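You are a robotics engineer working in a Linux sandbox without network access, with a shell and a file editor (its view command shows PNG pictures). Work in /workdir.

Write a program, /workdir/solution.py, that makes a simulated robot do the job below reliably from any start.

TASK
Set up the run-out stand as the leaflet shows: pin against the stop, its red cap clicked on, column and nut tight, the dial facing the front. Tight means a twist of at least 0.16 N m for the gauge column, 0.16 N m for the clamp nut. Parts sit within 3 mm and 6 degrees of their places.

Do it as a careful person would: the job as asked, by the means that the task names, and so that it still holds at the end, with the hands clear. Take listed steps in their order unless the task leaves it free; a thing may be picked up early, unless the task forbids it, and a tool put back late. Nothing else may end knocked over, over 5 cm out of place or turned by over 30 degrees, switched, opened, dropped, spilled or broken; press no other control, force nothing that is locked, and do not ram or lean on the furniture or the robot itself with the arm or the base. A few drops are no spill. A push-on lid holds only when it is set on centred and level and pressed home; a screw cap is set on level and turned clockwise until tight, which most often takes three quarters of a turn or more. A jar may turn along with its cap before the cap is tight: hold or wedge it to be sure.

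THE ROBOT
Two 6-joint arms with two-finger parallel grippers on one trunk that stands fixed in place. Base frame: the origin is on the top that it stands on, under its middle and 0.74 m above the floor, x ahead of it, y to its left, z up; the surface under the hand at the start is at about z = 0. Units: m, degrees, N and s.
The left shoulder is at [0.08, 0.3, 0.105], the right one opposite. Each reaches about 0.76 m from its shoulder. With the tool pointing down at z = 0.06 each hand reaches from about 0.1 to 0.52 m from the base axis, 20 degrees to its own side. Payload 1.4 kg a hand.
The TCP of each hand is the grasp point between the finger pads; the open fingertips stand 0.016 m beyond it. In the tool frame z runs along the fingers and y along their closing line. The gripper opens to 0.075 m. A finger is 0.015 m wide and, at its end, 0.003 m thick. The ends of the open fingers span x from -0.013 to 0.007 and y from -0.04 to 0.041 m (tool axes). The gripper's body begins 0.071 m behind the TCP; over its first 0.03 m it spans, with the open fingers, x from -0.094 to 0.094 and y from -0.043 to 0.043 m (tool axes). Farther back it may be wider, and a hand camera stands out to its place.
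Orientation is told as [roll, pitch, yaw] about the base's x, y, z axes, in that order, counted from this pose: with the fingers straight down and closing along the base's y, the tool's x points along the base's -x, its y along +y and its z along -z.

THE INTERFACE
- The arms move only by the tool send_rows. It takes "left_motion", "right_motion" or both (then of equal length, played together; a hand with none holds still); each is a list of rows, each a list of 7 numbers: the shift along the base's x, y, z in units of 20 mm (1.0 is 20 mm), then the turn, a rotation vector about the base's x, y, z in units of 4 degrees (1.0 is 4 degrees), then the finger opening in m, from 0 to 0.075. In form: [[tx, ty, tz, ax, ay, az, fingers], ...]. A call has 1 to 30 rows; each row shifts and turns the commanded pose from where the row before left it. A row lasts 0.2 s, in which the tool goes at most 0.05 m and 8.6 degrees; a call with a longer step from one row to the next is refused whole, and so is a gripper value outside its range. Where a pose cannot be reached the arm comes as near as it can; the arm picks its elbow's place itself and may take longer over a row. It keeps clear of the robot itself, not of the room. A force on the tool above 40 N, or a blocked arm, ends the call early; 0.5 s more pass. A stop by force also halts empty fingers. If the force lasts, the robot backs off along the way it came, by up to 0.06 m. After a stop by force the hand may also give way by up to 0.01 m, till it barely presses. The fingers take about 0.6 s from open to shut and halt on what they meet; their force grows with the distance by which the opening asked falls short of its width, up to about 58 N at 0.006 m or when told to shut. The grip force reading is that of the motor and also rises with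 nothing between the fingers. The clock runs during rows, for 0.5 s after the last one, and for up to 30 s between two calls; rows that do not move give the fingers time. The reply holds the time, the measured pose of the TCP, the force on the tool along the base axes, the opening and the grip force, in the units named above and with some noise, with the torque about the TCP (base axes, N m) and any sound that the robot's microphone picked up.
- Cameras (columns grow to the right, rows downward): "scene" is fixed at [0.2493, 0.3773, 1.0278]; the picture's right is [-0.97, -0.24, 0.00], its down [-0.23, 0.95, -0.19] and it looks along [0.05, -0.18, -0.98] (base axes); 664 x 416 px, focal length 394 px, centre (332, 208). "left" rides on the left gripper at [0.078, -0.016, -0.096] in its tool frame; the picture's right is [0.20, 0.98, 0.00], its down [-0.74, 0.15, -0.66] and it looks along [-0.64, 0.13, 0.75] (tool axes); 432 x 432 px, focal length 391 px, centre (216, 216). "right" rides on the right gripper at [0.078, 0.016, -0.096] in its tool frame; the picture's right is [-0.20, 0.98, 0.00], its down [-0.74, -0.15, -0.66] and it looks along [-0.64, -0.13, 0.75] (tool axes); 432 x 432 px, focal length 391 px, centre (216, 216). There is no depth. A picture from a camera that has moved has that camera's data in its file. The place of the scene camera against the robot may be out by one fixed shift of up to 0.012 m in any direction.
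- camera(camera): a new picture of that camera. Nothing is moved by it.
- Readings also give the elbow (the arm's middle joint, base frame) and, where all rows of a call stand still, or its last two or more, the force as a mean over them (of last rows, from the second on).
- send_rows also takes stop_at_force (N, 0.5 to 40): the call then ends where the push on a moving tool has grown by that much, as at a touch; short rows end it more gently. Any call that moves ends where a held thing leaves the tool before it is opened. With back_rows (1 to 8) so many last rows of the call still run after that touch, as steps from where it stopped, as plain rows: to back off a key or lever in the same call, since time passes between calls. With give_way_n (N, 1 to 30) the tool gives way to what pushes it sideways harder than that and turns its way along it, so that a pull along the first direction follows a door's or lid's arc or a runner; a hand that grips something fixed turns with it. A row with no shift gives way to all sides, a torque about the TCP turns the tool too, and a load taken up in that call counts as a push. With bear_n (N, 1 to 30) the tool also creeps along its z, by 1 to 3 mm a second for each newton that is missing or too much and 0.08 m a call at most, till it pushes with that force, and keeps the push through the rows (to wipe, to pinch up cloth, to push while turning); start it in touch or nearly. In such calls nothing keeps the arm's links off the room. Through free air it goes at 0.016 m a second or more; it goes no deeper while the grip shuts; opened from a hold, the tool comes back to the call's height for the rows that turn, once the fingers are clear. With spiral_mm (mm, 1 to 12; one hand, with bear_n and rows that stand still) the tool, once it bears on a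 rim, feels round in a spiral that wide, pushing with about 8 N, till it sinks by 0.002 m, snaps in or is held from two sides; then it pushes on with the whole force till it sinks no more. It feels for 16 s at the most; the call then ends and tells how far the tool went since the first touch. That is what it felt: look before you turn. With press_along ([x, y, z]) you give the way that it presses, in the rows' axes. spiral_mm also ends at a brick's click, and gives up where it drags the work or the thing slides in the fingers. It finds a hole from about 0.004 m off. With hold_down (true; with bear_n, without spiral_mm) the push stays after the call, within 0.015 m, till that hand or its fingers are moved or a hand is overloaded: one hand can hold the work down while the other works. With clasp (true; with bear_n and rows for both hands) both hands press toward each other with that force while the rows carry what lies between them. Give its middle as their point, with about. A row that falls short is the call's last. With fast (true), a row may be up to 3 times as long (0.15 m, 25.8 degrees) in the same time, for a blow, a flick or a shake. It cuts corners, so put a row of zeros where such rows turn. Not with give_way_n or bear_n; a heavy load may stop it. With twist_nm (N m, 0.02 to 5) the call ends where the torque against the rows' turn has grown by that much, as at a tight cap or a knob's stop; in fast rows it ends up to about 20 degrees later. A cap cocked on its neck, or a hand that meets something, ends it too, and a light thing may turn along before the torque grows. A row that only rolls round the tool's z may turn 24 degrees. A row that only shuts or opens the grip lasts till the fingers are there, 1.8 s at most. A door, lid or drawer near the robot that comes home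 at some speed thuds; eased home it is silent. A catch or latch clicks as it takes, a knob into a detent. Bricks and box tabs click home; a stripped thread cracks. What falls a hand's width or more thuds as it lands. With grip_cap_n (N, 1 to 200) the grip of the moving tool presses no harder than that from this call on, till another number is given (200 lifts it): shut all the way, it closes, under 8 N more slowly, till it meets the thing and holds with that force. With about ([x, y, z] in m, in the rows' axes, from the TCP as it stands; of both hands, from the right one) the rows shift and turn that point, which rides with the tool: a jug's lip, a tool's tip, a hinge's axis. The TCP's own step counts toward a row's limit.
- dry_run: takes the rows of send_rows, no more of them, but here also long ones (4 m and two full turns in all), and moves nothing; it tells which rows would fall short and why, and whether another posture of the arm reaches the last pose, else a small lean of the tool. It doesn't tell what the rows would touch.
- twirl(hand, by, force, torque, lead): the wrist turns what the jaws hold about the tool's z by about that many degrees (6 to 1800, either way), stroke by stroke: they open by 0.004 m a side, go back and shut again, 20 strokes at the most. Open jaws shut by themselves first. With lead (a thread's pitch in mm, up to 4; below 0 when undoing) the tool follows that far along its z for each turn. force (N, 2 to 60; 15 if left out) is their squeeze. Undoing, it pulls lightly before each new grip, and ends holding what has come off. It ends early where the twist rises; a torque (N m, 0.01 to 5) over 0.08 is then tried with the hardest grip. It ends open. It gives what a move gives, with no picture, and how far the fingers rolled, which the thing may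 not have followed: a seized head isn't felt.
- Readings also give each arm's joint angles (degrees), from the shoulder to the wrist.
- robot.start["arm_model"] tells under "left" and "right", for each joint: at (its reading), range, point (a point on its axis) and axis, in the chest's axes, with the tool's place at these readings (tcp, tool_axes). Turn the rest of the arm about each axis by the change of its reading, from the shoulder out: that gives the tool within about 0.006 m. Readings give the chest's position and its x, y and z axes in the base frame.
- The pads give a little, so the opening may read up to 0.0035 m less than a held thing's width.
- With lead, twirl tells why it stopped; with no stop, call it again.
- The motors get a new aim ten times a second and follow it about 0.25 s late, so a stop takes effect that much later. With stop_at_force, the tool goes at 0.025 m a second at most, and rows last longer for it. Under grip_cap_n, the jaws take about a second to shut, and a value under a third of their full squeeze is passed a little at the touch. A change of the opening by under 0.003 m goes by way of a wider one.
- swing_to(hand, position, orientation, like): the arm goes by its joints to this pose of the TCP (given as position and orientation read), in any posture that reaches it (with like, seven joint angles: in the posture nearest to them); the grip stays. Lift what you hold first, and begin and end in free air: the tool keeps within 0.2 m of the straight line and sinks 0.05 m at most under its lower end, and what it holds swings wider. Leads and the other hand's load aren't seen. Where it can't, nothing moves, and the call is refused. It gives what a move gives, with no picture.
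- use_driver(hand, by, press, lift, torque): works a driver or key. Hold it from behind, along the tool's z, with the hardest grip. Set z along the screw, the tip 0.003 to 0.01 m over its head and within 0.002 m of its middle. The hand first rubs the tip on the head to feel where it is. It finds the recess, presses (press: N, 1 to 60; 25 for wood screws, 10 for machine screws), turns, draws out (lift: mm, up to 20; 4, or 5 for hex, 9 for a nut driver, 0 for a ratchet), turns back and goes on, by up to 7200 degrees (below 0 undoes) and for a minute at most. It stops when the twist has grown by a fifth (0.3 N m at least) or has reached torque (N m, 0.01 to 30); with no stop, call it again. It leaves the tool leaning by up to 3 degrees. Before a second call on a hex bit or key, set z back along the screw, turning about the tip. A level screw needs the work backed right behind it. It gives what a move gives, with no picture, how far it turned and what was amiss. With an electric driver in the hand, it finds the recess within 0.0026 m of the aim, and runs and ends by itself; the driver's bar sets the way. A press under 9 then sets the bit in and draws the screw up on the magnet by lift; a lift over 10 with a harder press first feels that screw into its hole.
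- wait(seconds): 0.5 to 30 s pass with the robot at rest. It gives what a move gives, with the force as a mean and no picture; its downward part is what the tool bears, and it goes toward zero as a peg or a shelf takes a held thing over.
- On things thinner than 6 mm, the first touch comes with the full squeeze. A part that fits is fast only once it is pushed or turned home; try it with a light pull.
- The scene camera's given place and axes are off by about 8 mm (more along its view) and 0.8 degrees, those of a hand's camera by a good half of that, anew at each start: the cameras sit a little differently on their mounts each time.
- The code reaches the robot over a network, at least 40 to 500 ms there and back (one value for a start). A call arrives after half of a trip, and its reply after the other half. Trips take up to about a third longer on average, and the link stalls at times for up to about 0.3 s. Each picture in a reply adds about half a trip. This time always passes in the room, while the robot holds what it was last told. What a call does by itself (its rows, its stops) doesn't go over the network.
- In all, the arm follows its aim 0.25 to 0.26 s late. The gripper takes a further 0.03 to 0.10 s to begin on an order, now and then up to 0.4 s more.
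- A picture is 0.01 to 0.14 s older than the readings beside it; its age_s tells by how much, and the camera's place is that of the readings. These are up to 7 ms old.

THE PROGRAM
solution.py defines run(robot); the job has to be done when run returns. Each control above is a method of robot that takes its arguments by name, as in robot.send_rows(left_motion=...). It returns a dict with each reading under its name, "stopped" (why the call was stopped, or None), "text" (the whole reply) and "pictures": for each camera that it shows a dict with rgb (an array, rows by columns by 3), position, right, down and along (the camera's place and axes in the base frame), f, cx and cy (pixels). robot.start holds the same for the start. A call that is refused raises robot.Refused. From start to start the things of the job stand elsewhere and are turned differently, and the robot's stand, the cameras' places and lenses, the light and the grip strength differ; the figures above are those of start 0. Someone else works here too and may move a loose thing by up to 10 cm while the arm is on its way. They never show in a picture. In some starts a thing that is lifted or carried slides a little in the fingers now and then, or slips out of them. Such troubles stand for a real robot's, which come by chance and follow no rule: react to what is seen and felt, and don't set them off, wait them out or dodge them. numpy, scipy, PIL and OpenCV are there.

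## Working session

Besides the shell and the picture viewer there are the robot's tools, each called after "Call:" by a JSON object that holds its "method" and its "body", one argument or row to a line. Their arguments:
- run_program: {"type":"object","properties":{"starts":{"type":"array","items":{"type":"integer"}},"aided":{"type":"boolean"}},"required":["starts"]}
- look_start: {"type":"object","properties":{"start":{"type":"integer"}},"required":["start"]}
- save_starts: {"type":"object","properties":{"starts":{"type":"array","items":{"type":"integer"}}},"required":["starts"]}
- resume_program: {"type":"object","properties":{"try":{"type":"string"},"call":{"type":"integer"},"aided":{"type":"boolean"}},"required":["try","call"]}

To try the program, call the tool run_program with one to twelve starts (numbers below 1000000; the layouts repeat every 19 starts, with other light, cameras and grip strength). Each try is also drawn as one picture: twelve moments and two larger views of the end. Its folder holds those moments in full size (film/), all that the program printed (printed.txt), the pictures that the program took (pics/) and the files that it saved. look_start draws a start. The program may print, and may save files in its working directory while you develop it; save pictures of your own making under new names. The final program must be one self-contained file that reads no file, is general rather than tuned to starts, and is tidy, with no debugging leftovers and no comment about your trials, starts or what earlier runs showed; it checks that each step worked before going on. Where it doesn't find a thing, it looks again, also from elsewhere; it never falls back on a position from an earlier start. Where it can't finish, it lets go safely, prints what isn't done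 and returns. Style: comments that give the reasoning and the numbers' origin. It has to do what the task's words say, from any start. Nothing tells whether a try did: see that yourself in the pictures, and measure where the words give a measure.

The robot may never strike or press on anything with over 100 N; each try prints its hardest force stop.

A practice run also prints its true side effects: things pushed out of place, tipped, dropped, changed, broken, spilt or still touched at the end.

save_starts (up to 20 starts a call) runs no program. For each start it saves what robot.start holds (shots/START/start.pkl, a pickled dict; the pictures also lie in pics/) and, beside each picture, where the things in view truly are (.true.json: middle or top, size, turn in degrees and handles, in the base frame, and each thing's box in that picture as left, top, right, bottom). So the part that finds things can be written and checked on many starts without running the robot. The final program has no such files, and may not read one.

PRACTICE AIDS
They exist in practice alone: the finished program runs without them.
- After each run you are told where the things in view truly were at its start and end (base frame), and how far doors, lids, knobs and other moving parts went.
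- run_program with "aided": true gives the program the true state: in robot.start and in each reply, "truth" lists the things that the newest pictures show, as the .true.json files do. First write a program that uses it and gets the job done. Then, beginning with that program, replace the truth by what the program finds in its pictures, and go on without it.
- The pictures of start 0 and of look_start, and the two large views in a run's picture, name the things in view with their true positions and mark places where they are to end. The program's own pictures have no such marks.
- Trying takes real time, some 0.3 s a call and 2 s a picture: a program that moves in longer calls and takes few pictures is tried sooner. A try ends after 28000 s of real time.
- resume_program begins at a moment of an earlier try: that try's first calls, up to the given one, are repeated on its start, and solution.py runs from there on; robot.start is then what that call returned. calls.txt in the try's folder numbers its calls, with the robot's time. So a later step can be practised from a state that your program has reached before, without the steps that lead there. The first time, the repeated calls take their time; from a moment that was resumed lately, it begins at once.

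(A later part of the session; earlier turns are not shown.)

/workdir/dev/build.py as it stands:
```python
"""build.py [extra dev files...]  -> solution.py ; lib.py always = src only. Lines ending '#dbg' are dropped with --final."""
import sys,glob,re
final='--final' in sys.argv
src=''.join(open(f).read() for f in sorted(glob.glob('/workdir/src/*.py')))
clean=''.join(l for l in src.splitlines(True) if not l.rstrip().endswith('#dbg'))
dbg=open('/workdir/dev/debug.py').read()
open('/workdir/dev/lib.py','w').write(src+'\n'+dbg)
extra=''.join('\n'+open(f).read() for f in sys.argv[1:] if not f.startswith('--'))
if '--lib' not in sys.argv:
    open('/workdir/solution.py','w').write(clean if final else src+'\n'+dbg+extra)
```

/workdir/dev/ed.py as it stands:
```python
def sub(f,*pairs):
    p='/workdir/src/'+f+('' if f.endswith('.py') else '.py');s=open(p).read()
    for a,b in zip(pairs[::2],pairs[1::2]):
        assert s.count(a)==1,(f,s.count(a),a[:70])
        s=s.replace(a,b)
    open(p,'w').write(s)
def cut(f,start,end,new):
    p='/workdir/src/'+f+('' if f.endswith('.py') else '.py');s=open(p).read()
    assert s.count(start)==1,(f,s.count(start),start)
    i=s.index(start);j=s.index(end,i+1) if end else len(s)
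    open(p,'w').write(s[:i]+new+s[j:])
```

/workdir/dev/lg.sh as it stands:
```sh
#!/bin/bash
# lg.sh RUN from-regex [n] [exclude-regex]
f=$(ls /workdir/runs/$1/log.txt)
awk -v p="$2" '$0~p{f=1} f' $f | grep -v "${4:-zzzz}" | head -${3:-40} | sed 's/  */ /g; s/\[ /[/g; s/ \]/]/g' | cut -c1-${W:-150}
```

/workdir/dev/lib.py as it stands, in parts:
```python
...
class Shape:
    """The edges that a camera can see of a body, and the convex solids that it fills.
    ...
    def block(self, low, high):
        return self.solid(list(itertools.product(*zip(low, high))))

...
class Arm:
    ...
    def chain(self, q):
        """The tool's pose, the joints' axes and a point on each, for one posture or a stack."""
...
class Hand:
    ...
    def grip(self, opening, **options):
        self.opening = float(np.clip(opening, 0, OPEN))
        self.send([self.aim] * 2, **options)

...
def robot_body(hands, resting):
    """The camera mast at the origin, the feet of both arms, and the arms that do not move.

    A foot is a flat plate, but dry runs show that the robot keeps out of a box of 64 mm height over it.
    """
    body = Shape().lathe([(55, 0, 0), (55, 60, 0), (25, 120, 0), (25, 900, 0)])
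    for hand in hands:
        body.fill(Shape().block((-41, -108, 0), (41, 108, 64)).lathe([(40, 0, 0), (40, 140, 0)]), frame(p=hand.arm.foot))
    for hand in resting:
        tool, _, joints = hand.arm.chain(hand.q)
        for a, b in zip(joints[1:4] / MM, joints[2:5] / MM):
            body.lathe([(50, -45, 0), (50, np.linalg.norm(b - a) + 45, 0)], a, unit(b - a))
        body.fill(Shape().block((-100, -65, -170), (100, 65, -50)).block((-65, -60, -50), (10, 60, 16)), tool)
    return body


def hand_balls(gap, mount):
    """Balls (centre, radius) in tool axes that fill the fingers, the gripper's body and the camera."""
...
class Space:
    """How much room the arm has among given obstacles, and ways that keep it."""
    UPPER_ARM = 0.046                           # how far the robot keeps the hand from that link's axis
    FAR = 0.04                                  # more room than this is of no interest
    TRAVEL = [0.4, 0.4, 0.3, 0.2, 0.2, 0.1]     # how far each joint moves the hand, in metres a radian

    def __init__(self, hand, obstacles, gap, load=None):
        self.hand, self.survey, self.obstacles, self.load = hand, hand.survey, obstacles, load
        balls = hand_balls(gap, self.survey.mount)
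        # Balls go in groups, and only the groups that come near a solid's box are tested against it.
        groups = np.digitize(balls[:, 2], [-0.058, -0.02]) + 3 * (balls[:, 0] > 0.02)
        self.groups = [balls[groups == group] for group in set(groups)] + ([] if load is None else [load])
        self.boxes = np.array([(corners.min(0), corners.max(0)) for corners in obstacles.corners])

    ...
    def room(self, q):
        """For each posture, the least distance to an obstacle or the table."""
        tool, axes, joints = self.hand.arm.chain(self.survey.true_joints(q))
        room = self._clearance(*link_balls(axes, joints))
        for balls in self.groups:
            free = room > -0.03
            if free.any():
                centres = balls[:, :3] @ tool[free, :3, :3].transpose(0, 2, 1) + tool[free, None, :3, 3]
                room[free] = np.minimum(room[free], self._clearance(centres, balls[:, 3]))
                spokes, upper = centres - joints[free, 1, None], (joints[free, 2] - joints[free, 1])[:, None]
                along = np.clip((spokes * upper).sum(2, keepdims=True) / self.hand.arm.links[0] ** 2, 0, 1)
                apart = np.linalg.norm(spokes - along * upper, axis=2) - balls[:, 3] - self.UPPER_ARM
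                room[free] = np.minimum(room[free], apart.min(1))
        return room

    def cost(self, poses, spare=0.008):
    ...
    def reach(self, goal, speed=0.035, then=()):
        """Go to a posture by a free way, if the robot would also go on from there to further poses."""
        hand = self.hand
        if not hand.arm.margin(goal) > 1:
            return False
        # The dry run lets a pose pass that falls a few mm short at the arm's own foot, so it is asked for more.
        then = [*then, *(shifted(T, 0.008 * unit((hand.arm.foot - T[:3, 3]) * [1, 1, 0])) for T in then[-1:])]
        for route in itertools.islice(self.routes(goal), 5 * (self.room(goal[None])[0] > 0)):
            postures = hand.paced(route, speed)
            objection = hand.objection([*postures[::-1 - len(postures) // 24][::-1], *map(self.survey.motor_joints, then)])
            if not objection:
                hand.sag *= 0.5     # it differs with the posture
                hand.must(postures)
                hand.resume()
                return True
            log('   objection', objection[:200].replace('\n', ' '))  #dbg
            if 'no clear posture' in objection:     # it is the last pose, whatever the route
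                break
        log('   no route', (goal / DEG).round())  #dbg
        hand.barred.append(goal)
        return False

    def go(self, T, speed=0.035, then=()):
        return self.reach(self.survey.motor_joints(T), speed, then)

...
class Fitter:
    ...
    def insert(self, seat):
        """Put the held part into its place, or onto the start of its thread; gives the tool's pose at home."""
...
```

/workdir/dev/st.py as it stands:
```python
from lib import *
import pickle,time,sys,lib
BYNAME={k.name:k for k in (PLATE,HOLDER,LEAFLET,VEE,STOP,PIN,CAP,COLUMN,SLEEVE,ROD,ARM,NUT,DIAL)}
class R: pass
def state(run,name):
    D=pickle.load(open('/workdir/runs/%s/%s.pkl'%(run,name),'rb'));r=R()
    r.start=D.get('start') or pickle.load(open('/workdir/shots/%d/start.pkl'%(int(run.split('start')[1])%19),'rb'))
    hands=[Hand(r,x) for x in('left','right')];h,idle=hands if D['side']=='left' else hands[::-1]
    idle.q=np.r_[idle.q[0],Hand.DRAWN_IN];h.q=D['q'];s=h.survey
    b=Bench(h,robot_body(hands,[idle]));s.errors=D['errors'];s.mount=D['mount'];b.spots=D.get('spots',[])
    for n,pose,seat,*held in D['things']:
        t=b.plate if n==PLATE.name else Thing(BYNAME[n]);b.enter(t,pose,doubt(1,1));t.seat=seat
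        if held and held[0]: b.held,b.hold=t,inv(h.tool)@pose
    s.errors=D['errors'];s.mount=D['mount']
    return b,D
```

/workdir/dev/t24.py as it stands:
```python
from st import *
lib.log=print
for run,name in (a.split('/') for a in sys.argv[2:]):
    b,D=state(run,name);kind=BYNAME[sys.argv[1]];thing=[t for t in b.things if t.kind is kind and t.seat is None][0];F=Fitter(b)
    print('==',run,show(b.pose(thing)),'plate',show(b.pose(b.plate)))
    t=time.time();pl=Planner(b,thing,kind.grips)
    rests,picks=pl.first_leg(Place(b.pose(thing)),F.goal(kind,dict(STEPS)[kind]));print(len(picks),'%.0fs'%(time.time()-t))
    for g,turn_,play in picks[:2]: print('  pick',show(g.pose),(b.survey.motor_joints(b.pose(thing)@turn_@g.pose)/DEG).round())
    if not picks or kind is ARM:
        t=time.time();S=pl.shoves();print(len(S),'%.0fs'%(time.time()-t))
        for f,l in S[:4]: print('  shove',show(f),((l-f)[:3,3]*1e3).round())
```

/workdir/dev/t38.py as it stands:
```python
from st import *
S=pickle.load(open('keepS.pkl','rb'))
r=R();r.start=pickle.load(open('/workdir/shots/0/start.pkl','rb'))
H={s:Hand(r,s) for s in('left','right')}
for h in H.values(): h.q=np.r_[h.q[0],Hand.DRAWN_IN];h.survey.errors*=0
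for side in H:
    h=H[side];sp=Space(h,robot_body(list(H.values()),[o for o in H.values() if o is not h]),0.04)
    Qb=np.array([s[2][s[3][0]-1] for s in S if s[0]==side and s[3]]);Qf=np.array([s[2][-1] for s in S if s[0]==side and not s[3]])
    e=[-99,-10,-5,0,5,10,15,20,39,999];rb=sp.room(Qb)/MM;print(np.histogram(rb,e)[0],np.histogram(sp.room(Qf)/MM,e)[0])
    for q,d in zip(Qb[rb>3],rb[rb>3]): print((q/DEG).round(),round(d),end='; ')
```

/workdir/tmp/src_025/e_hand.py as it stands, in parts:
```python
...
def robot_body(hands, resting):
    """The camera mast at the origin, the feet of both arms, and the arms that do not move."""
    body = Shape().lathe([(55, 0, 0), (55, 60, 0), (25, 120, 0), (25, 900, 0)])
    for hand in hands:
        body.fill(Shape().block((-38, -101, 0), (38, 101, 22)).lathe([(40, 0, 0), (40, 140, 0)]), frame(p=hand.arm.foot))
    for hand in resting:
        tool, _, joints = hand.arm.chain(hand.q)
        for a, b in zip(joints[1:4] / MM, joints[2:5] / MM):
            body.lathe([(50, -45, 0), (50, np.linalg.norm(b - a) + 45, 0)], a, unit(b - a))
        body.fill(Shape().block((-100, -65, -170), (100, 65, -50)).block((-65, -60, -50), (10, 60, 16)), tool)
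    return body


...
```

```bash
cd /workdir; python - <<'E'
import sys; sys.path.insert(0,'dev')
from ed import *
sub('e_hand','''    """The camera mast at the origin, the feet of both arms, and the arms that do not move.

    A foot is a flat plate, but dry runs show that the robot keeps out of a box of 64 mm height over it.
    """
''','''    """The camera mast at the origin, the feet of both arms, and the arms that do not move."""
''',
"Shape().block((-41, -108, 0), (41, 108, 64))","Shape().block((-38, -101, 0), (38, 101, 22))",
'''                spokes, upper = centres - joints[free, 1, None], (joints[free, 2] - joints[free, 1])[:, None]
                along = np.clip((spokes * upper).sum(2, keepdims=True) / self.hand.arm.links[0] ** 2, 0, 1)
                apart = np.linalg.norm(spokes - along * upper, axis=2) - balls[:, 3] - self.UPPER_ARM
                room[free] = np.minimum(room[free], apart.min(1))
        return room
''','''        near = (room > -0.03) & (np.linalg.norm((tool[:, :3, 3] - self.hand.arm.foot)[:, :2], axis=1) < 0.25)
        room[near] = np.minimum(room[near], self._leave(q[near]))
        return room

    def _leave(self, q):
        """How far the hand is from where the robot, going by its readings, would not let it go."""
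        arm, radii = self.hand.arm, self.balls[:, 3]
        tool, _, joints = arm.chain(q)
        centres = self.balls[:, :3] @ tool[:, :3, :3].transpose(0, 2, 1) + tool[:, None, :3, 3]
        spokes, upper = centres - joints[:, 1, None], (joints[:, 2] - joints[:, 1])[:, None]
        along = np.clip((spokes * upper).sum(2, keepdims=True) / arm.links[0] ** 2, 0, 1)
        to_arm = np.linalg.norm(spokes - along * upper, axis=2) - self.ROUND_UPPER_ARM
        to_foot = np.linalg.norm(np.maximum(abs(centres - arm.foot) - self.OVER_FOOT, 0), axis=2)
        return (np.minimum(to_arm, to_foot) - radii).min(1)
''',
'''    UPPER_ARM = 0.046                           # how far the robot keeps the hand from that link's axis
''','''    # The robot keeps the hand out of a tube round its upper arm and a box over its foot; sizes from dry runs.
    ROUND_UPPER_ARM, OVER_FOOT = 0.046, [0.041, 0.108, 0.064]
''',
'''        balls = hand_balls(gap, self.survey.mount)
        # Balls''','''        self.balls = balls = hand_balls(gap, self.survey.mount)
        # Balls''',
'''        # The dry run lets a pose pass that falls a few mm short at the arm's own foot, so it is asked for more.
''','''        if not hand.width and abs(hand.gap - hand.opening) > 0.004:     # a dry run goes by the fingers as they are
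            hand.grip(hand.opening)
        # It lets a pose pass that falls a few mm short at the arm's own foot, so it is asked for more.
''')
E
python dev/build.py --lib; cd tmp; python ../dev/t38.py;  python ../dev/t24.py 'gauge arm' 025_start7/state_08_0 025_start2/state_08_0 025_start11/state_08_0 025_start18/state_08_0 024_start1/state_08_0; cd ..; W=190 dev/lg.sh 025_start8 'STEP 4' 150 'slide|sight|plate|tempered|watch'
```

```text
[310  60 153  63   2   0   1   0   0] [ 87 193 181 172 152 117  98 304 307]
[-117.  -13.  112.   82.   -7.   53.] 18; [-106.  -43.  132.   77.    4.   72.] 3; [-83. -20. 129.  70.  -0. -48.] 4; [-21. -35. 125.  88.   1.  41.] 3; [-89. -32. 130.  72.   3. -18.] 3; [ 31. -14. 125.  90.  16. -15.] 4; [-91. -23. 121.  85.  -8. -68.] 4; [-120.  -10.  122.   80.  -15.   26.] 4; [-81. -15. 118.  87.  16.  70.] 5; [-110.  -13.  119.   88.  -23.  -72.] 3; [-84. -18. 130.  68.   0. -36.] 4; [-92. -19. 125.  76.   2. -18.] 5; [-44. -35. 126.  86.  -0.  36.] 4; [-98. -24. 127.  76.   0.  54.] 4; [-114.  -11.  114.   85.   -4.  -30.] 4; [-95. -21. 128.  72.  -1.  36.] 4; [-117.  -14.   86.   93.  -15.  -45.] 8; [-94. -21. 121.  82.   6.  39.] 3; [-94. -27. 126.  77.   1.  40.] 5; [96 19 43  9  1  0  0  0  0] [30 59 51 47 20 27 30 82 86]
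[-39. -49. 125.  89. -10.  33.] 3; [109. -44. 120.  50.  16.  70.] 9; [ 16. -35. 124.  89.  -1.  43.] 3; [114. -10. 109.  94.   9. -50.] 4; == 025_start7 [ 65.  141.4   0. ] [  0.1  -0.  162.6] plate [361.  121.1   0.6] [   0.1   -0.3 -147.9]
 plan gauge arm direct inf
0 0s
30 3s
  shove [ 36.4 150.4  19.4] [180.    0.    1.9] [ 87. -27.   0.]
  shove [ 36.4 150.4  19.4] [180.    0.    1.9] [ 58. -18.   0.]
  shove [ 36.4 150.4  19.4] [-180.     0.  -178.1] [ 87. -27.   0.]
  shove [ 36.4 150.4  19.4] [180.    0.  151.9] [ 87. -27.   0.]
== 025_start2 [125.6 179.    0.1] [  0.1   0.1 127.7] plate [317.6 170.7   0.6] [  -0.3   -0.4 -111.7]
 plan gauge arm direct 7.2
8 0s
  pick [ -0.  -47.7  21.8] [-180.   10.  -90.] [-47. -29. 135.  74.  10.  98.]
  pick [ -0.  -38.7  18.5] [-180.   20.  -90.] [-39. -26. 134.  76.  19. 107.]
40 6s
  shove [ 71.8 137.4  19.4] [180.    0.  148.4] [48. 37.  0.]
  shove [ 71.8 137.4  19.4] [180.    0.  148.4] [28. 22.  0.]
  shove [179.4 220.6  19.4] [180.    0.  178.4] [-28. -22.   0.]
  shove [179.4 220.6  19.4] [-180.     0.  -151.6] [-28. -22.   0.]
== 025_start11 [ 70.1 132.6   0.1] [ -0.1   0.2 167. ] plate [291.  203.3   0.8] [  -0.2   -0.2 -110.6]
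 plan gauge arm direct inf
0 0s
55 3s
  shove [ 40.8 139.4  19.4] [180.    0.    3.4] [ 89. -20.   0.]
  shove [ 40.8 139.4  19.4] [180.    0.    3.4] [ 59. -14.   0.]
  shove [ 40.5 145.1  18.2] [-158.    12.2  155.8] [ 89. -20.   0.]
  shove [ 40.5 145.1  18.2] [-158.    12.2  155.8] [ 59. -14.   0.]
== 025_start18 [109.1 192.1   0. ] [  0.1  -0.2 153.4] plate [337.6 182.2   0.3] [   0.    -0.3 -155.2]
 plan gauge arm direct inf
0 0s
6 3s
  shove [ 78.7 131.3  19.4] [180.    0.  174.5] [41. 81.  0.]
  shove [ 78.7 131.3  19.4] [ 180.     0.  -155.5] [41. 81.  0.]
  shove [ 78.7 131.3  19.4] [-180.     0.   144.5] [27. 55.  0.]
  shove [ 78.7 131.3  19.4] [-180.     0.   144.5] [16. 32.  0.]
== 024_start1 [ 16.  122.1   0.1] [  0.5  -0.5 100.6] plate [286.5 233.7   1. ] [  -0.1   -0.4 -131.7]
 plan gauge arm direct 1.7
40 0s
  pick [ 0.  8. 19.] [-180.    0.  -90.] [-116.   -8.  122.   62.    3.   49.]
  pick [ 0. 20. 19.] [-180.    0.  -90.] [-119.   -6.  121.   61.    3.   47.]
60 7s
  shove [ 82.9 134.6  19.4] [180.    0.  136.2] [-35.  -7.   0.]
  shove [ 82.9 134.6  19.4] [-180.     0.   166.2] [-35.  -7.   0.]
  shove [ 84.2 140.1  18.1] [-155.     0.   166.2] [-35.  -7.   0.]
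  shove [-50.8 109.5  19.4] [180.    0.  -13.8] [35.  7.  0.]
[1212] STEP 4 red cap t=461
[1213] plan red cap direct 6.5
[1217] pick red cap [-5.8 0. 17.9] [180. 40. 180.] [-58. -14. 126. 30. 2. -0.]
[1218] sight red cap score 0.83 len 87 [-1.67 -1.24 0.3 -0.46 0.17 -0.18] 90
[1224] gripped 0.0347 56.0 [0.81 -0.8 0.11 0.01 -0.03 -0.05]
[1226] hold score 0.84 len 57 [-0.25 0.52 -1.22 -0.02 -0.81 -0.24] tilt 1.3 z 23.9 [(0, 22)] 91
[1229] objection left hand would fall short: row 17, 18, 19, 20, 22, 23 (row 17: the arm would meet the robot's body; short by 0.006 m and 6.0 degrees; no clear posture reaches the last pose
[1229] no route [-102. -14. 143. 83. -42. 48.]
[1229] STEP 4 red cap the arm cannot bring the red cap to its place t=477
[1230] STEP 4 red cap the arm cannot bring the red cap to its place t=477
[1259] set down [490.9 317.7 45.5] [0. 0. 0.] False cost 10
[1261] hold score 0.85 len 56 [-0.22 0.52 -1.23 -0.06 -0.46 -0.19] tilt 0.1 z 70.6 [(0, 72)] 92
[1266] slide level 1.9 short 0.5 [-0.9 -0.6 0.] [0.2 -0.1 0.] [1.4 -0.2 -0.4]
[1267] slide level -0.1 short -0.7 [0. -0.1 0.] [-0.1 0.1 -0.1] [0.1 0.8 1.7]
[1268] slide level -2.1 short -1.5 [0. -0.1 0.] [-0.1 0.1 -0.] [-2.5 1.9 3.8]
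[1278] plate score 0.72 len 819 [0.78 -2.05 -2.15 -0.23 -0.47 0.36] 93
[1278] tempered [0.86 -2.22 -1.89 -0.21 -0.43 0.34]
[1278] seat vee block score 0.75 len 163 off 0.7 [0.36 -0. -1.26 -1.31 -0.67 0.18] 94
[1278] plate score 0.72 len 819 [0.78 -2.05 -2.15 -0.23 -0.47 0.36] 95
[1278] tempered [0.86 -2.22 -1.89 -0.21 -0.43 0.34]
[1279] seat vee block score 0.77 len 155 off 0.9 [0.07 -0.44 -1.83 -2.63 -0.71 0.23] 96
[1281] plate score 0.72 len 819 [0.78 -2.05 -2.15 -0.23 -0.47 0.36] 97
[1281] tempered [0.86 -2.22 -1.89 -0.21 -0.43 0.34]
[1281] seat end stop score 0.88 len 95 off 1.4 [0.99 1.1 -0.47 0.67 -2.55 1.19] 98
[1282] plate score 0.72 len 819 [0.78 -2.05 -2.15 -0.23 -0.47 0.36] 99
[1282] tempered [0.86 -2.22 -1.89 -0.21 -0.43 0.34]
[1283] seat test pin score 0.86 len 136 off 1.7 [-0.71 -0.53 -1.69 -0.09 0.17 -0.] 100
[1283] doubtful []
[1284] plan red cap direct 5.1
[1289] pick red cap [-7.8 0. 15.5] [180. 60. 180.] [13. -6. 125. 7. 24. 13.]
[1290] sight red cap score 0.84 len 51 [-0.34 2.01 -0.85 0.25 -1.27 0.07] 101
[1296] gripped 0.0346 56.1 [-0.39 -0.52 -0.02 -0.08 0.05 -0.16]
[1299] hold score 0.81 len 86 [0.47 0. 0.25 0.23 1.39 -0.41] tilt 0.3 z 66.9 [(0, 68)] 102
[1306] objection left hand would fall short: row 19, 20, 21 (row 19: the arm would meet the robot's body; short by 0.009 m and 1.0 degrees; no clear posture reaches the last pose from here; 
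[1306] no route [-80. -21. 132. 89. -26. 82.]
[1311] objection left hand would fall short: row 18, 19, 20 (row 18: the arm would meet the robot's body; short by 0.014 m and 3.0 degrees; no clear posture reaches the last pose from here; 
[1311] no route [-83. -37. 138. 86. -27. 79.]
[1311] STEP 4 red cap the arm cannot bring the red cap to its place t=529
[1312] STEP 4 red cap the arm cannot bring the red cap to its place t=529
[1334] set down [490.9 317.7 45.5] [0. 0. 0.] False cost 11
[1336] hold score 0.82 len 86 [0.77 0.38 -0.2 0.03 1.23 -0.35] tilt 0.6 z 70.2 [(0, 72)] 103
[1342] slide level 1.8 short 1.6 [0.1 -0.1 0.] [-0. -0.2 0.1] [-1.3 -0.8 -1.2]
[1343] slide level -0.2 short -0.5 [-0. 0.8 0.] [-0.1 0.1 0.] [-0.9 0.1 0.]
[1344] slide level -2.2 short -1.4 [0.3 -0.3 0.] [-0. 0. 0.1] [-0.4 0.5 1.7]
[1354] plate score 0.73 len 804 [1.4 -1.35 -2.14 -0.26 -0.4 0.07] 104
[1354] tempered [1.47 -1.55 -1.8 -0.21 -0.35 0.09]
[1354] seat vee block score 0.74 len 160 off 0.7 [0.15 0.05 -0.73 -1.3 -0.02 0.04] 105
[1355] plate score 0.73 len 804 [1.4 -1.35 -2.14 -0.26 -0.4 0.07] 106
[1355] tempered [1.47 -1.55 -1.8 -0.21 -0.35 0.09]
[1355] seat vee block score 0.75 len 154 off 0.9 [0.1 -0.42 -1.86 -2.58 -0.78 0.12] 107
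[1356] plate score 0.73 len 804 [1.4 -1.35 -2.14 -0.26 -0.4 0.07] 108
[1356] tempered [1.47 -1.55 -1.8 -0.21 -0.35 0.09]
[1356] seat end stop score 0.86 len 95 off 1.4 [0.98 1.12 -0.46 0.5 -2.49 1.31] 109
[1357] plate score 0.73 len 804 [1.4 -1.35 -2.14 -0.26 -0.4 0.07] 110
[1357] tempered [1.47 -1.55 -1.8 -0.21 -0.35 0.09]
[1357] seat test pin score 0.87 len 132 off 1.4 [-0.53 -0.29 -1.38 0.6 -0.59 -0.01] 111
[1357] doubtful []
[1357] plan red cap direct 6.1
[1363] pick red cap [-6.9 0. 16.8] [180. 50. 180.] [10. -2. 112. 25. 19. 15.]
[1364] sight red cap score 0.82 len 52 [-1. 1.38 -1.15 0.1 -0.52 0.06] 112
[1371] gripped 0.0341 56.0 [-0.18 0.47 0.5 0.02 -0.18 -0.15]
[1374] hold score 0.89 len 55 [-0.19 0.31 -0.67 -0.25 -1.39 0.12] tilt 2.3 z 67.8 [(0, 68)] 113
[1380] objection left hand would fall short: row 20, 21, 22 (row 20: the arm would meet the robot's body; short by 0.01 m and 1.0 degrees; no clear posture reaches the last pose from here; i
[1380] no route [-89. -1. 132. 92. -32. 73.]
[1384] objection left hand would fall short: row 19, 20, 21 (row 19: the arm would meet the robot's body; short by 0.016 m and 5.0 degrees; no clear posture reaches the last pose from here; 
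[1384] no route [-91. -13. 136. 87. -34. 67.]
[1388] objection left hand would fall short: row 18, 19, 20 (row 18: the arm would meet the robot's body; short by 0.024 m and 7.0 degrees; no clear posture reaches the last pose from here; 
[1388] no route [-95. -25. 141. 84. -37. 60.]
[1388] STEP 4 red cap the arm cannot bring the red cap to its place t=578
[1389] STEP 4 red cap the arm cannot bring the red cap to its place t=578
[1417] set down [234.3 173. 23.5] [0. 0. 0.] False cost 12
[1418] hold score 0.87 len 46 [-0.14 0.26 -0.56 -0.22 -0.71 0.1] tilt 1.1 z 45.9 [(2, 47)] 114
[1424] slide level 2.5 short 2.7 [0.6 -0.2 0.] [0.1 0.2 -0.2] [-0.9 -0.7 0.1]
[1425] slide level 0.5 short 0.0 [-0.3 -0.9 0.] [-0.2 0. 0.2] [0.5 -0.8 1.7]
[1426] slide level -1.5 short -1.2 [0.5 -1.1 0.] [-0. 0.2 0.1] [-0.3 0.5 2.3]
[1428] slide level -3.5 short -1.4 [1.6 -1.7 0.] [0.3 0.6 -0.] [-1.2 0.1 4.3]
[1440] plate score 0.73 len 777 [1.13 -0.95 -1.86 -0.17 -0.47 0.18] 115
[1440] tempered [1.2 -1.22 -1.49 -0.15 -0.39 0.19]
[1440] seat vee block score 0.73 len 156 off 0.8 [0.1 -0.27 -1.58 -2.1 -0.4 0.77] 116
[1440] plate score 0.73 len 777 [1.13 -0.95 -1.86 -0.17 -0.47 0.18] 117
[1440] tempered [1.2 -1.22 -1.49 -0.15 -0.39 0.19]
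[1441] seat vee block score 0.77 len 156 off 0.8 [0.16 -0.37 -1.72 -2.41 -0.86 0.18] 118
[1441] plate score 0.73 len 777 [1.13 -0.95 -1.86 -0.17 -0.47 0.18] 119
[1441] tempered [1.2 -1.22 -1.49 -0.15 -0.39 0.19]
[1441] seat end stop score 0.87 len 94 off 1.5 [1.06 1.21 -0.4 0.63 -2.4 1.19] 120
[1442] plate score 0.73 len 777 [1.13 -0.95 -1.86 -0.17 -0.47 0.18] 121
[1442] tempered [1.2 -1.22 -1.49 -0.15 -0.39 0.19]
[1442] seat test pin score 0.87 len 133 off 1.3 [-0.59 -0.29 -1.28 0.09 0.02 -0.] 122
[1442] doubtful []
[1443] plan red cap direct 5.9
[1448] pick red cap [5.8 0. 17.9] [180. -40. 180.] [-72. 20. 97. 95. -27. 38.]
[1450] sight red cap score 0.72 len 101 [0.98 -1.93 -0.18 -0.09 0.61 -0.02] 123
[1458] gripped 0.0342 55.9 [-0.37 -1.02 -0.63 -0.23 0. -0.1]
[1462] hold score 0.78 len 70 [0.76 0.35 0.04 0.59 0.42 0.64] tilt 1.1 z 44.6 [(0, 44)] 124
[1481] hold score 0.80 len 69 [0.55 0.43 0.17 0.55 0.32 0.65] tilt 89.6 z 59.6 [(91, 61)] 125
[1481] plate score 0.66 len 216 [0.24 1.36 -0.64 0.8 0.4 -0.43] 126
[1481] tempered [0.44 1.15 -0.7 0.51 0.26 -0.11]
[1481] miss [8.92 4.65 -0.93 0. -0.31 0.21]
[1489] hold score 0.81 len 69 [0.59 0.44 0.16 0.64 0.23 0.72] tilt 89.8 z 58.8 [(91, 61)] 127
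[1489] plate score 0.62 len 177 [0.65 0.31 -2.22 0.26 -0.11 0.3] 128
[1489] tempered [1.14 0.42 -2.2 0.15 -0.13 0.08]
[1489] miss [-0.44 1.47 -0.9 1.26 0.74 0.45]
[1496] hold score 0.81 len 69 [0.59 0.44 0.16 0.6 0.24 0.69] tilt 89.6 z 58.0 [(91, 60)] 129
[1496] plate score 0.68 len 209 [0.63 1.72 -0.71 0.91 0.44 -0.69] 130
[1496] tempered [0.59 1.38 -0.82 0.53 0.28 -0.22]
[1496] miss [0.5 0.65 0.45 0.56 -0.11 0.16]
[1507] slide level 14.1 short 15.3 [0.6 -2. 0.3] [1.3 0.1 -0.1] [-1.1 -1.1 1.1]
[1508] slide level 12.1 short 12.8 [0.5 -1.6 -0.] [1.2 0.2 -0.3] [-0.3 -1.1 0.7]
[1509] slide level 10.1 short 10.4 [-0. 0.2 -0.7] [1.1 0.2 -0.5] [-0.5 -1.1 0.3]
[1510] slide level 8.1 short 8.4 [0.1 -0.5 0.] [1. 0.2 -0.3] [-0.5 -0.9 -0.5]
[1512] slide level 6.1 short 7.0 [0. -0.1 -0.1] [0.9 -0. -0.4] [-2.7 -0.6 0.]
[1514] slide level 4.1 short 5.2 [0.1 -0.2 -0.9] [0.8 -0. -0.3] [0.1 -0.5 0.5]
[1516] slide level 2.1 short 3.2 [0. -0.1 -0.3] [0.8 0.2 -0.4] [0.1 -1.3 -0.2]
[1518] slide level 0.1 short 1.8 [-0. 0.2 -0.9] [1. -0.1 -0.3] [-0.7 0.7 -0.3]
[1521] slide level -1.9 short -1.1 [-0.1 0.4 -0.9] [0.9 -0.2 -0.4] [-0.7 -1.1 -0.2]
[1523] slide level -3.9 short -2.0 [-0.1 0.4 -2.4] [0.6 -0.5 -0.3] [-0.8 -1.1 -0.7]
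[1526] slide push 5 short -2.0 [0.3 -1.2 0.] [1.2 0. -0.3] [-0.6 1.2 -2.1]
[1528] slide push 10 short -3.1 [0.5 -1.8 1.1] [1.1 0.7 -0.5] [-2.3 -0.2 -1.]
[1531] slide push 10 short -3.5 [-0. 0.2 0.9] [0.7 0.4 -0.6] [-4. -1.4 -0.5]
[1534] slide push 15 short -4.2 [0.2 -0.7 1.8] [1.2 0.6 -0.2] [-7.1 -2.1 0.4]
[1536] KEYS {'heard': 'snap'}
[1536] slide push 20 short -5.6 [0.7 -2.3 1.6] [1. 0.5 -0.3] [-5.8 -1.3 -2.5]
[1536] insert red cap 0 True True
[1543] plate score 0.66 len 324 [0.69 -1.17 -2.29 0.06 -0.42 0.34] 131
[1543] tempered [0.91 -1.19 -2.21 -0.03 -0.32 0.25]
[1543] seat red cap score 0.78 len 106 off 1.0 [-0.72 0.09 1.22 -0.37 0.05 0.] 132
[1549] plate score 0.67 len 862 [1.5 -0.61 -2.3 -0.07 -0.58 0.03] 133
[1549] tempered [1.57 -1.15 -1.7 -0.1 -0.45 0.1]
[1550] seat vee block score 0.74 len 162 off 0.7 [0.22 -0.09 -1.33 -1.17 -0.82 0.16] 134
[1550] plate score 0.67 len 862 [1.5 -0.61 -2.3 -0.07 -0.58 0.03] 135
[1550] tempered [1.57 -1.15 -1.7 -0.1 -0.45 0.1]
[1550] seat vee block score 0.78 len 152 off 0.8 [0. -0.35 -1.55 -2.24 -1.17 0.12] 136
[1550] plate score 0.67 len 862 [1.5 -0.61 -2.3 -0.07 -0.58 0.03] 137
[1550] tempered [1.57 -1.15 -1.7 -0.1 -0.45 0.1]
[1550] seat end stop score 0.90 len 91 off 2.0 [0.83 0.8 -1.45 0.12 0.51 0.92] 138
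[1551] plate score 0.67 len 862 [1.5 -0.61 -2.3 -0.07 -0.58 0.03] 139
[1551] tempered [1.57 -1.15 -1.7 -0.1 -0.45 0.1]
[1551] seat test pin score 0.84 len 90 off 2.4 [1.6 1.29 2.36 0.64 -0.77 -0.] 140
[1551] plate score 0.67 len 862 [1.5 -0.61 -2.3 -0.07 -0.58 0.03] 141
[1551] tempered [1.57 -1.15 -1.7 -0.1 -0.45 0.1]
[1551] seat red cap score 0.86 len 67 off 3.4 [-0.1 0.08 3.33 0.34 -0.02 -0.] 142
[1557] plate score 0.67 len 717 [2.41 -0.48 -3.14 -0.24 -0.64 0.38] 143
[1557] tempered [2.66 -0.41 -2.82 -0.22 -0.49 0.24]
[1557] seat test pin score 0.95 len 55 off 1.6 [2.33 -0.73 0.34 -0.21 -0.03 -0.] 144
[1558] plate score 0.67 len 717 [2.41 -0.48 -3.14 -0.24 -0.64 0.38] 145
[1558] tempered [2.66 -0.41 -2.82 -0.22 -0.49 0.24]
[1558] seat red cap score 0.84 len 98 off 3.5 [0.37 0.02 3.73 0.21 0.68 0.01] 146
[1558] doubtful [4]
[1560] plate score 0.67 len 718 [2.41 -0.59 -3.18 -0.25 -0.5 0.17] 147
[1560] tempered [2.75 -0.51 -2.81 -0.24 -0.41 0.09]
```

```bash
cd /workdir; awk '/doubtful \[4\]/{f=1} f' runs/025_start8/log.txt | grep -vE "tempered|watch|plate score" | cut -c1-175 | head -75; grep -n "def apart" -A16 src/d_view.py
```

```text
[1558] doubtful [4]
[1560]   seat red cap score 0.82 len 98 off 3.3 [0.37 0.03 3.54 0.07 0.59 0.05] 148
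[1564]   seat red cap score 0.85 len 81 off 4.0 [ 0.23 -0.11  4.06  0.15 -0.48  0.01] 150
[1569]   seat red cap score 0.82 len 105 off 3.2 [ 0.54 -0.06  4.27 -0.34  0.4   0.06] 152
[1569]   located red cap 3 [ 0.42  0.04  3.91 -0.05  0.05  0.11] TRUE [ 4.5 -0.1 -0.1]/-90/90 [-111.0, -134.0]
[1569] STEP 4 red cap the red cap does not sit right t=716
[1575]   seat vee block score 0.76 len 164 off 0.3 [-0.08 -0.09 -0.53 -0.62  0.    0.22] 154
[1575]   seat vee block score 0.80 len 182 off 0.6 [-0.41  0.28  0.18  0.22 -0.24 -0.01] 156
[1576]   seat end stop score 0.90 len 91 off 1.7 [ 0.64  0.64 -1.24  0.09  0.58  1.08] 158
[1576]   seat test pin score 0.88 len 94 off 2.5 [ 1.56  1.27  2.44  0.8  -0.95 -0.  ] 160
[1583]   seat test pin score 0.95 len 54 off 1.1 [ 2.66 -0.62  0.37 -0.21 -0.53 -0.  ] 162
[1583] doubtful []
[1584]  plan red cap direct 3.4
[1586]    objection left hand would fall short: row 19, 20, 21 (row 19: the arm would meet the robot's body; short by 0.033 m and 0.0 degrees; no clear posture reaches the las
[1586]    no route [-69. -22. 119.  98. -20.  93.]
[1587]    objection left hand would fall short: row 13, 15 (row 13: the arm would meet the robot's body; short by 0.008 m and 0.0 degrees; another posture of the arm reaches t
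[1587]    objection left hand would fall short: row 11, 13 (row 11: the arm would meet the robot's body; short by 0.009 m and 0.0 degrees; another posture of the arm reaches t
[1588]    objection left hand would fall short: row 17, 19 (row 17: the arm would meet the robot's body; short by 0.008 m and 0.0 degrees; another posture of the arm reaches t
[1588]    objection left hand would fall short: row 15, 16, 17 (row 15: the arm would meet the robot's body; short by 0.007 m and 0.0 degrees; another posture of the arm reach
[1588]    objection left hand would fall short: row 12, 13, 14 (row 12: the arm would meet the robot's body; short by 0.006 m and 0.0 degrees; another posture of the arm reach
[1588]    no route [-51. -63. 132.  83. -30. -66.]
[1590]  pick red cap [ 6.9  0.  16.8] [180. -50. 180.] [-61. -44. 126.  88. -37. -75.]
[1591]   sight red cap score 0.69 len 107 [ 2.3   0.17  0.75 -0.3   0.15 -0.06] 163
[1600]   gripped 0.0339 55.8 [ 1.86 -0.42 -1.62 -0.59 -0.9  -0.84]
[1606]   hold score 0.64 len 78 [-1.12  0.3  -1.01  0.32 -0.23  0.54]  tilt 90.0 z 60.1 [(90, 61)] 164
[1609]    objection left hand would fall short: row 5 (row 5: the arm would meet the robot's body; short by 0.0 m and 3.0 degrees; another posture of the arm reaches the last 
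[1611]    objection left hand would fall short: row 5 (row 5: the arm would meet the robot's body; short by 0.0 m and 3.0 degrees; another posture of the arm reaches the last 
[1612]    objection left hand would fall short: row 7 (row 7: the arm would meet the robot's body; short by 0.004 m and 3.0 degrees; another posture of the arm reaches the las
[1612]    objection left hand would fall short: row 7, 8 (row 7: the arm would meet the robot's body; short by 0.012 m and 0.0 degrees; another posture of the arm reaches the 
[1612]    objection left hand would fall short: row 8, 9 (row 8: the arm would meet the robot's body; short by 0.008 m and 1.0 degrees; another posture of the arm reaches the 
[1612]    no route [-48. -63. 140.  74. -28. -64.]
[1616]   hold score 0.68 len 78 [-0.98  0.32 -1.05  0.11 -1.27  0.28]  tilt 90.3 z 60.3 [(89, 61)] 165
[1616]   miss [ 8.96  2.63 -2.1   0.72  1.06 -0.88]
[1630]   hold score 0.68 len 78 [-1.06  0.29 -0.96  0.18 -0.5   0.35]  tilt 88.9 z 58.0 [(90, 60)] 167
[1630]   miss [-1.5  -0.62 -0.54  0.82 -0.24 -0.36]
[1643]   hold score 0.67 len 78 [-1.06  0.29 -0.92  0.15 -0.59  0.32]  tilt 89.4 z 57.9 [(90, 59)] 169
[1644]   miss [-0.28 -0.2   0.1   0.4   0.11 -0.54]
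[1669]      slide level 14.0 short 14.4 [-0.2  0.6  0.2] [ 0.5 -0.3 -0.4] [-1.1  0.7 -0.9]
[1671]      slide level 12.0 short 11.9 [-0.1  0.4  0.2] [ 0.6 -0.1 -0.5] [-0.6 -0.2  0.1]
[1673]      slide level 10.0 short 10.1 [-0.1  0.3  0.2] [ 0.6  0.  -0.5] [-1.  -1.2  0.5]
[1676]      slide level 8.0 short 8.1 [-0.1  0.4 -0.7] [ 0.3 -0.2 -0.7] [-2.  -0.1 -1.1]
[1679]      slide level 6.0 short 5.6 [-0.1  0.2  0.1] [ 0.8 -0.1 -0.7] [-1.  -1.2  1.2]
[1681]      slide level 4.0 short 4.0 [-0.1  0.5  0.1] [ 0.6 -0.1 -0.5] [-1.7 -0.9  0.7]
[1683]      slide level 2.0 short 1.9 [-0.1  0.3 -0.2] [ 0.6  0.  -0.6] [-0.9 -2.   1.1]
[1685]      slide level -0.0 short -0.4 [-0.1  0.5 -0. ] [ 0.6 -0.  -0.6] [-0.9 -0.5  0.3]
[1688]      slide level -2.0 short -1.8 [-0.1  0.4 -0.4] [ 0.4 -0.2 -0.6] [-0.7 -0.2 -0.2]
[1690]      slide level -3.8 short -2.9 [-0.2  0.6 -0.3] [ 0.6 -0.3 -0.6] [-3.9 -1.3  2.4]
[1693]      slide push 5 short -3.2 [ 0.  -0.1 -0.1] [ 0.7 -0.2 -0.5] [-3.6 -1.5  0.1]
[1696]      slide push 10 short -3.8 [ 0.1 -0.5 -0.2] [ 0.7 -0.1 -0.4] [-5.  -1.9 -0.1]
[1699]      slide push 15 short -4.9 [ 0.2 -0.5  0.6] [ 0.8  0.3 -0.6] [-8.3 -4.5  0. ]
[1702]      slide push 15 short -5.3 [ 0.1 -0.3  0.6] [ 0.8  0.2 -0.6] [-10.8  -5.8   1.8]
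[1705]      slide push 20 short -5.6 [ 0.2 -0.6  0.8] [ 0.8  0.  -0.6] [-13.5  -5.4   0.4]
[1708]      slide push 25 short -6.6 [ 0.3 -1.1  1.5] [ 1.3  0.1 -0.6] [-16.4  -8.2   2.2]
[1708]   insert red cap 0 True False
[1710] STEP 4 red cap the cap does not click t=786
[1722]   hold score 0.72 len 78 [-0.98  0.3  -0.91  0.21 -0.73  0.4 ]  tilt 88.9 z 59.6 [(90, 60)] 171
[1723]   miss [11.01  2.91 -0.54  1.11 -0.39 -0.04]
[1737]   hold score 0.70 len 78 [-1.01  0.28 -0.89  0.21 -0.79  0.38]  tilt 89.1 z 59.8 [(90, 60)] 173
[1737]   miss [-0.08  0.86 -0.96  0.87 -0.18 -0.36]
[1760]      slide level 14.2 short 15.0 [ 0.3 -1.  -0.3] [ 0.7 -0.4 -0.3] [ 0.1  1.8 -1.3]
[1763]      slide level 12.2 short 12.6 [-0.   0.1  0. ] [ 0.8 -0.3 -0.7] [-1.4 -1.1 -0.4]
[1765]      slide level 10.2 short 10.9 [-0.   0.1 -0.7] [ 1.  -0.2 -0.6] [ 0.3 -0.9 -1.5]
[1768]      slide level 8.2 short 9.0 [-0.   0.  -0.4] [ 0.9 -0.3 -0.6] [-0.2 -0.4 -1.1]
[1770]      slide level 6.2 short 7.1 [ 0.1 -0.2 -0.2] [ 0.9 -0.3 -0.7] [-0.9  0.3 -2.2]
[1771]      slide level 4.2 short 5.0 [ 0.  -0.1 -0.2] [ 0.8 -0.3 -0.6] [ 0.  -0.1 -1.3]
[1773]      slide level 2.2 short 3.0 [ 0.  -0.  -0.8] [ 0.9 -0.2 -0.6] [ 0.2 -1.3 -0.4]
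[1775]      slide level 0.2 short 0.9 [-0.1  0.3 -1.7] [ 0.4 -0.4 -0.6] [-1.4  0.9 -1.2]
[1778]      slide level -1.8 short -1.5 [ 0.  -0.1 -0.5] [ 0.9 -0.2 -0.8] [-1.5 -0.7 -1.6]
[1780]      slide level -3.8 short -2.6 [-0.   0.1 -0.9] [ 0.7 -0.5 -0.6] [-4.5 -1.9  2.1]
[1783]      slide push 5 short -2.6 [ 0.3 -1.  -0.2] [ 0.9 -0.1 -0.4] [-2.6 -0.1 -1.7]
[1785]      slide push 10 short -3.4 [ 0.2 -0.7  0.2] [ 1.  -0.  -0.6] [-1.8 -1.6 -2.7]
[1788]      slide push 15 short -4.2 [ 0.2 -0.8  0.7] [ 0.8  0.  -0.6] [-6.1 -3.  -2.9]
[1791]      slide push 20 short -5.1 [ 0.1 -0.5  1.2] [ 0.6  0.2 -0.4] [-9.8 -4.3 -2.7]
[1793]      slide push 25 short -6.0 [ 0.2 -0.6  1.3] [ 0.8  0.2 -0.5] [-16.5  -7.5   1.8]
[1793]   insert red cap 0 True False
158:    def apart(self, shape, A, B):
159-        """How far the edges of a shape at one pose look from those at another, in metres across the line of sight."""
160-        points, normals, _ = self.silhouette(shape, B)
161-        a, b = apply(A, points), apply(B, points)
162-        return np.percentile(abs(((self.pixels(a) - self.pixels(b)) * normals).sum(1)) * b[:, 2] / self.f, 90)
163-
164-    def _starts(self, pose, trace, covariance, count):
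165-        """The best places for a trace on a grid over the three widest directions of doubt, and the widest in pixels."""
166-        points, normals, weights = (a[::1 + len(a) // 200] for a in trace)
167-        uv, motion = self._motion(pose, points)
168-        root = np.linalg.cholesky(covariance)
169-        across = np.einsum('ni,nij->nj', normals, motion) @ root
170-        power, directions = np.linalg.eigh(across.T @ across / len(uv))
171-        sigmas = np.sqrt(np.maximum(power[-3:], 1e-9))      # pixels that one standard deviation moves the edge
172-        halves = np.minimum((2.7 * sigmas / 1.2).round(), [6, 15, 22]).astype(int)
173-        grid = np.stack(np.meshgrid(*(np.arange(-n, n + 1) * 2.7 / max(n, 1) for n in halves)), -1).reshape(-1, 3)
174-        grid = grid[(grid ** 2).sum(1) < 3 ** 2]
```

```bash
cd /workdir; cat dev/mont.py | head -20; python - <<'E'
import cv2,glob,numpy as np
ims=[cv2.imread(glob.glob('runs/025_start8/d%03d_*'%n)[0]) for n in (132,142,146,148)]
cv2.imwrite('tmp/m.jpg',np.vstack([np.hstack(ims[:2]),np.hstack(ims[2:])]))
E
```

```text
import sys,cv2,numpy as np
def mont(files,out,cols=3,scale=1.0,rot=True,crop=None):
    ims=[]
    for f in files:
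        im=cv2.imread(f) if isinstance(f,str) else f
        if rot: im=im[::-1,::-1]
        if crop: im=im[crop[1]:crop[3],crop[0]:crop[2]]
        im=cv2.resize(im,None,fx=scale,fy=scale,interpolation=cv2.INTER_CUBIC if scale>1 else cv2.INTER_AREA)
        if isinstance(f,str): cv2.putText(im,f.split('/')[-1][:-4],(3,12),0,0.45,(0,255,255),1)
        ims.append(im)
    h=max(i.shape[0] for i in ims);w=max(i.shape[1] for i in ims)
    rows=(len(ims)+cols-1)//cols
    M=np.zeros((rows*h,cols*w,3),np.uint8)
    for i,im in enumerate(ims): M[i//cols*h:i//cols*h+im.shape[0],i%cols*w:i%cols*w+im.shape[1]]=im
    cv2.imwrite(out,M)
if __name__=='__main__':
    mont(sys.argv[5:],sys.argv[1],int(sys.argv[2]),float(sys.argv[3]),sys.argv[4]=='r')
```

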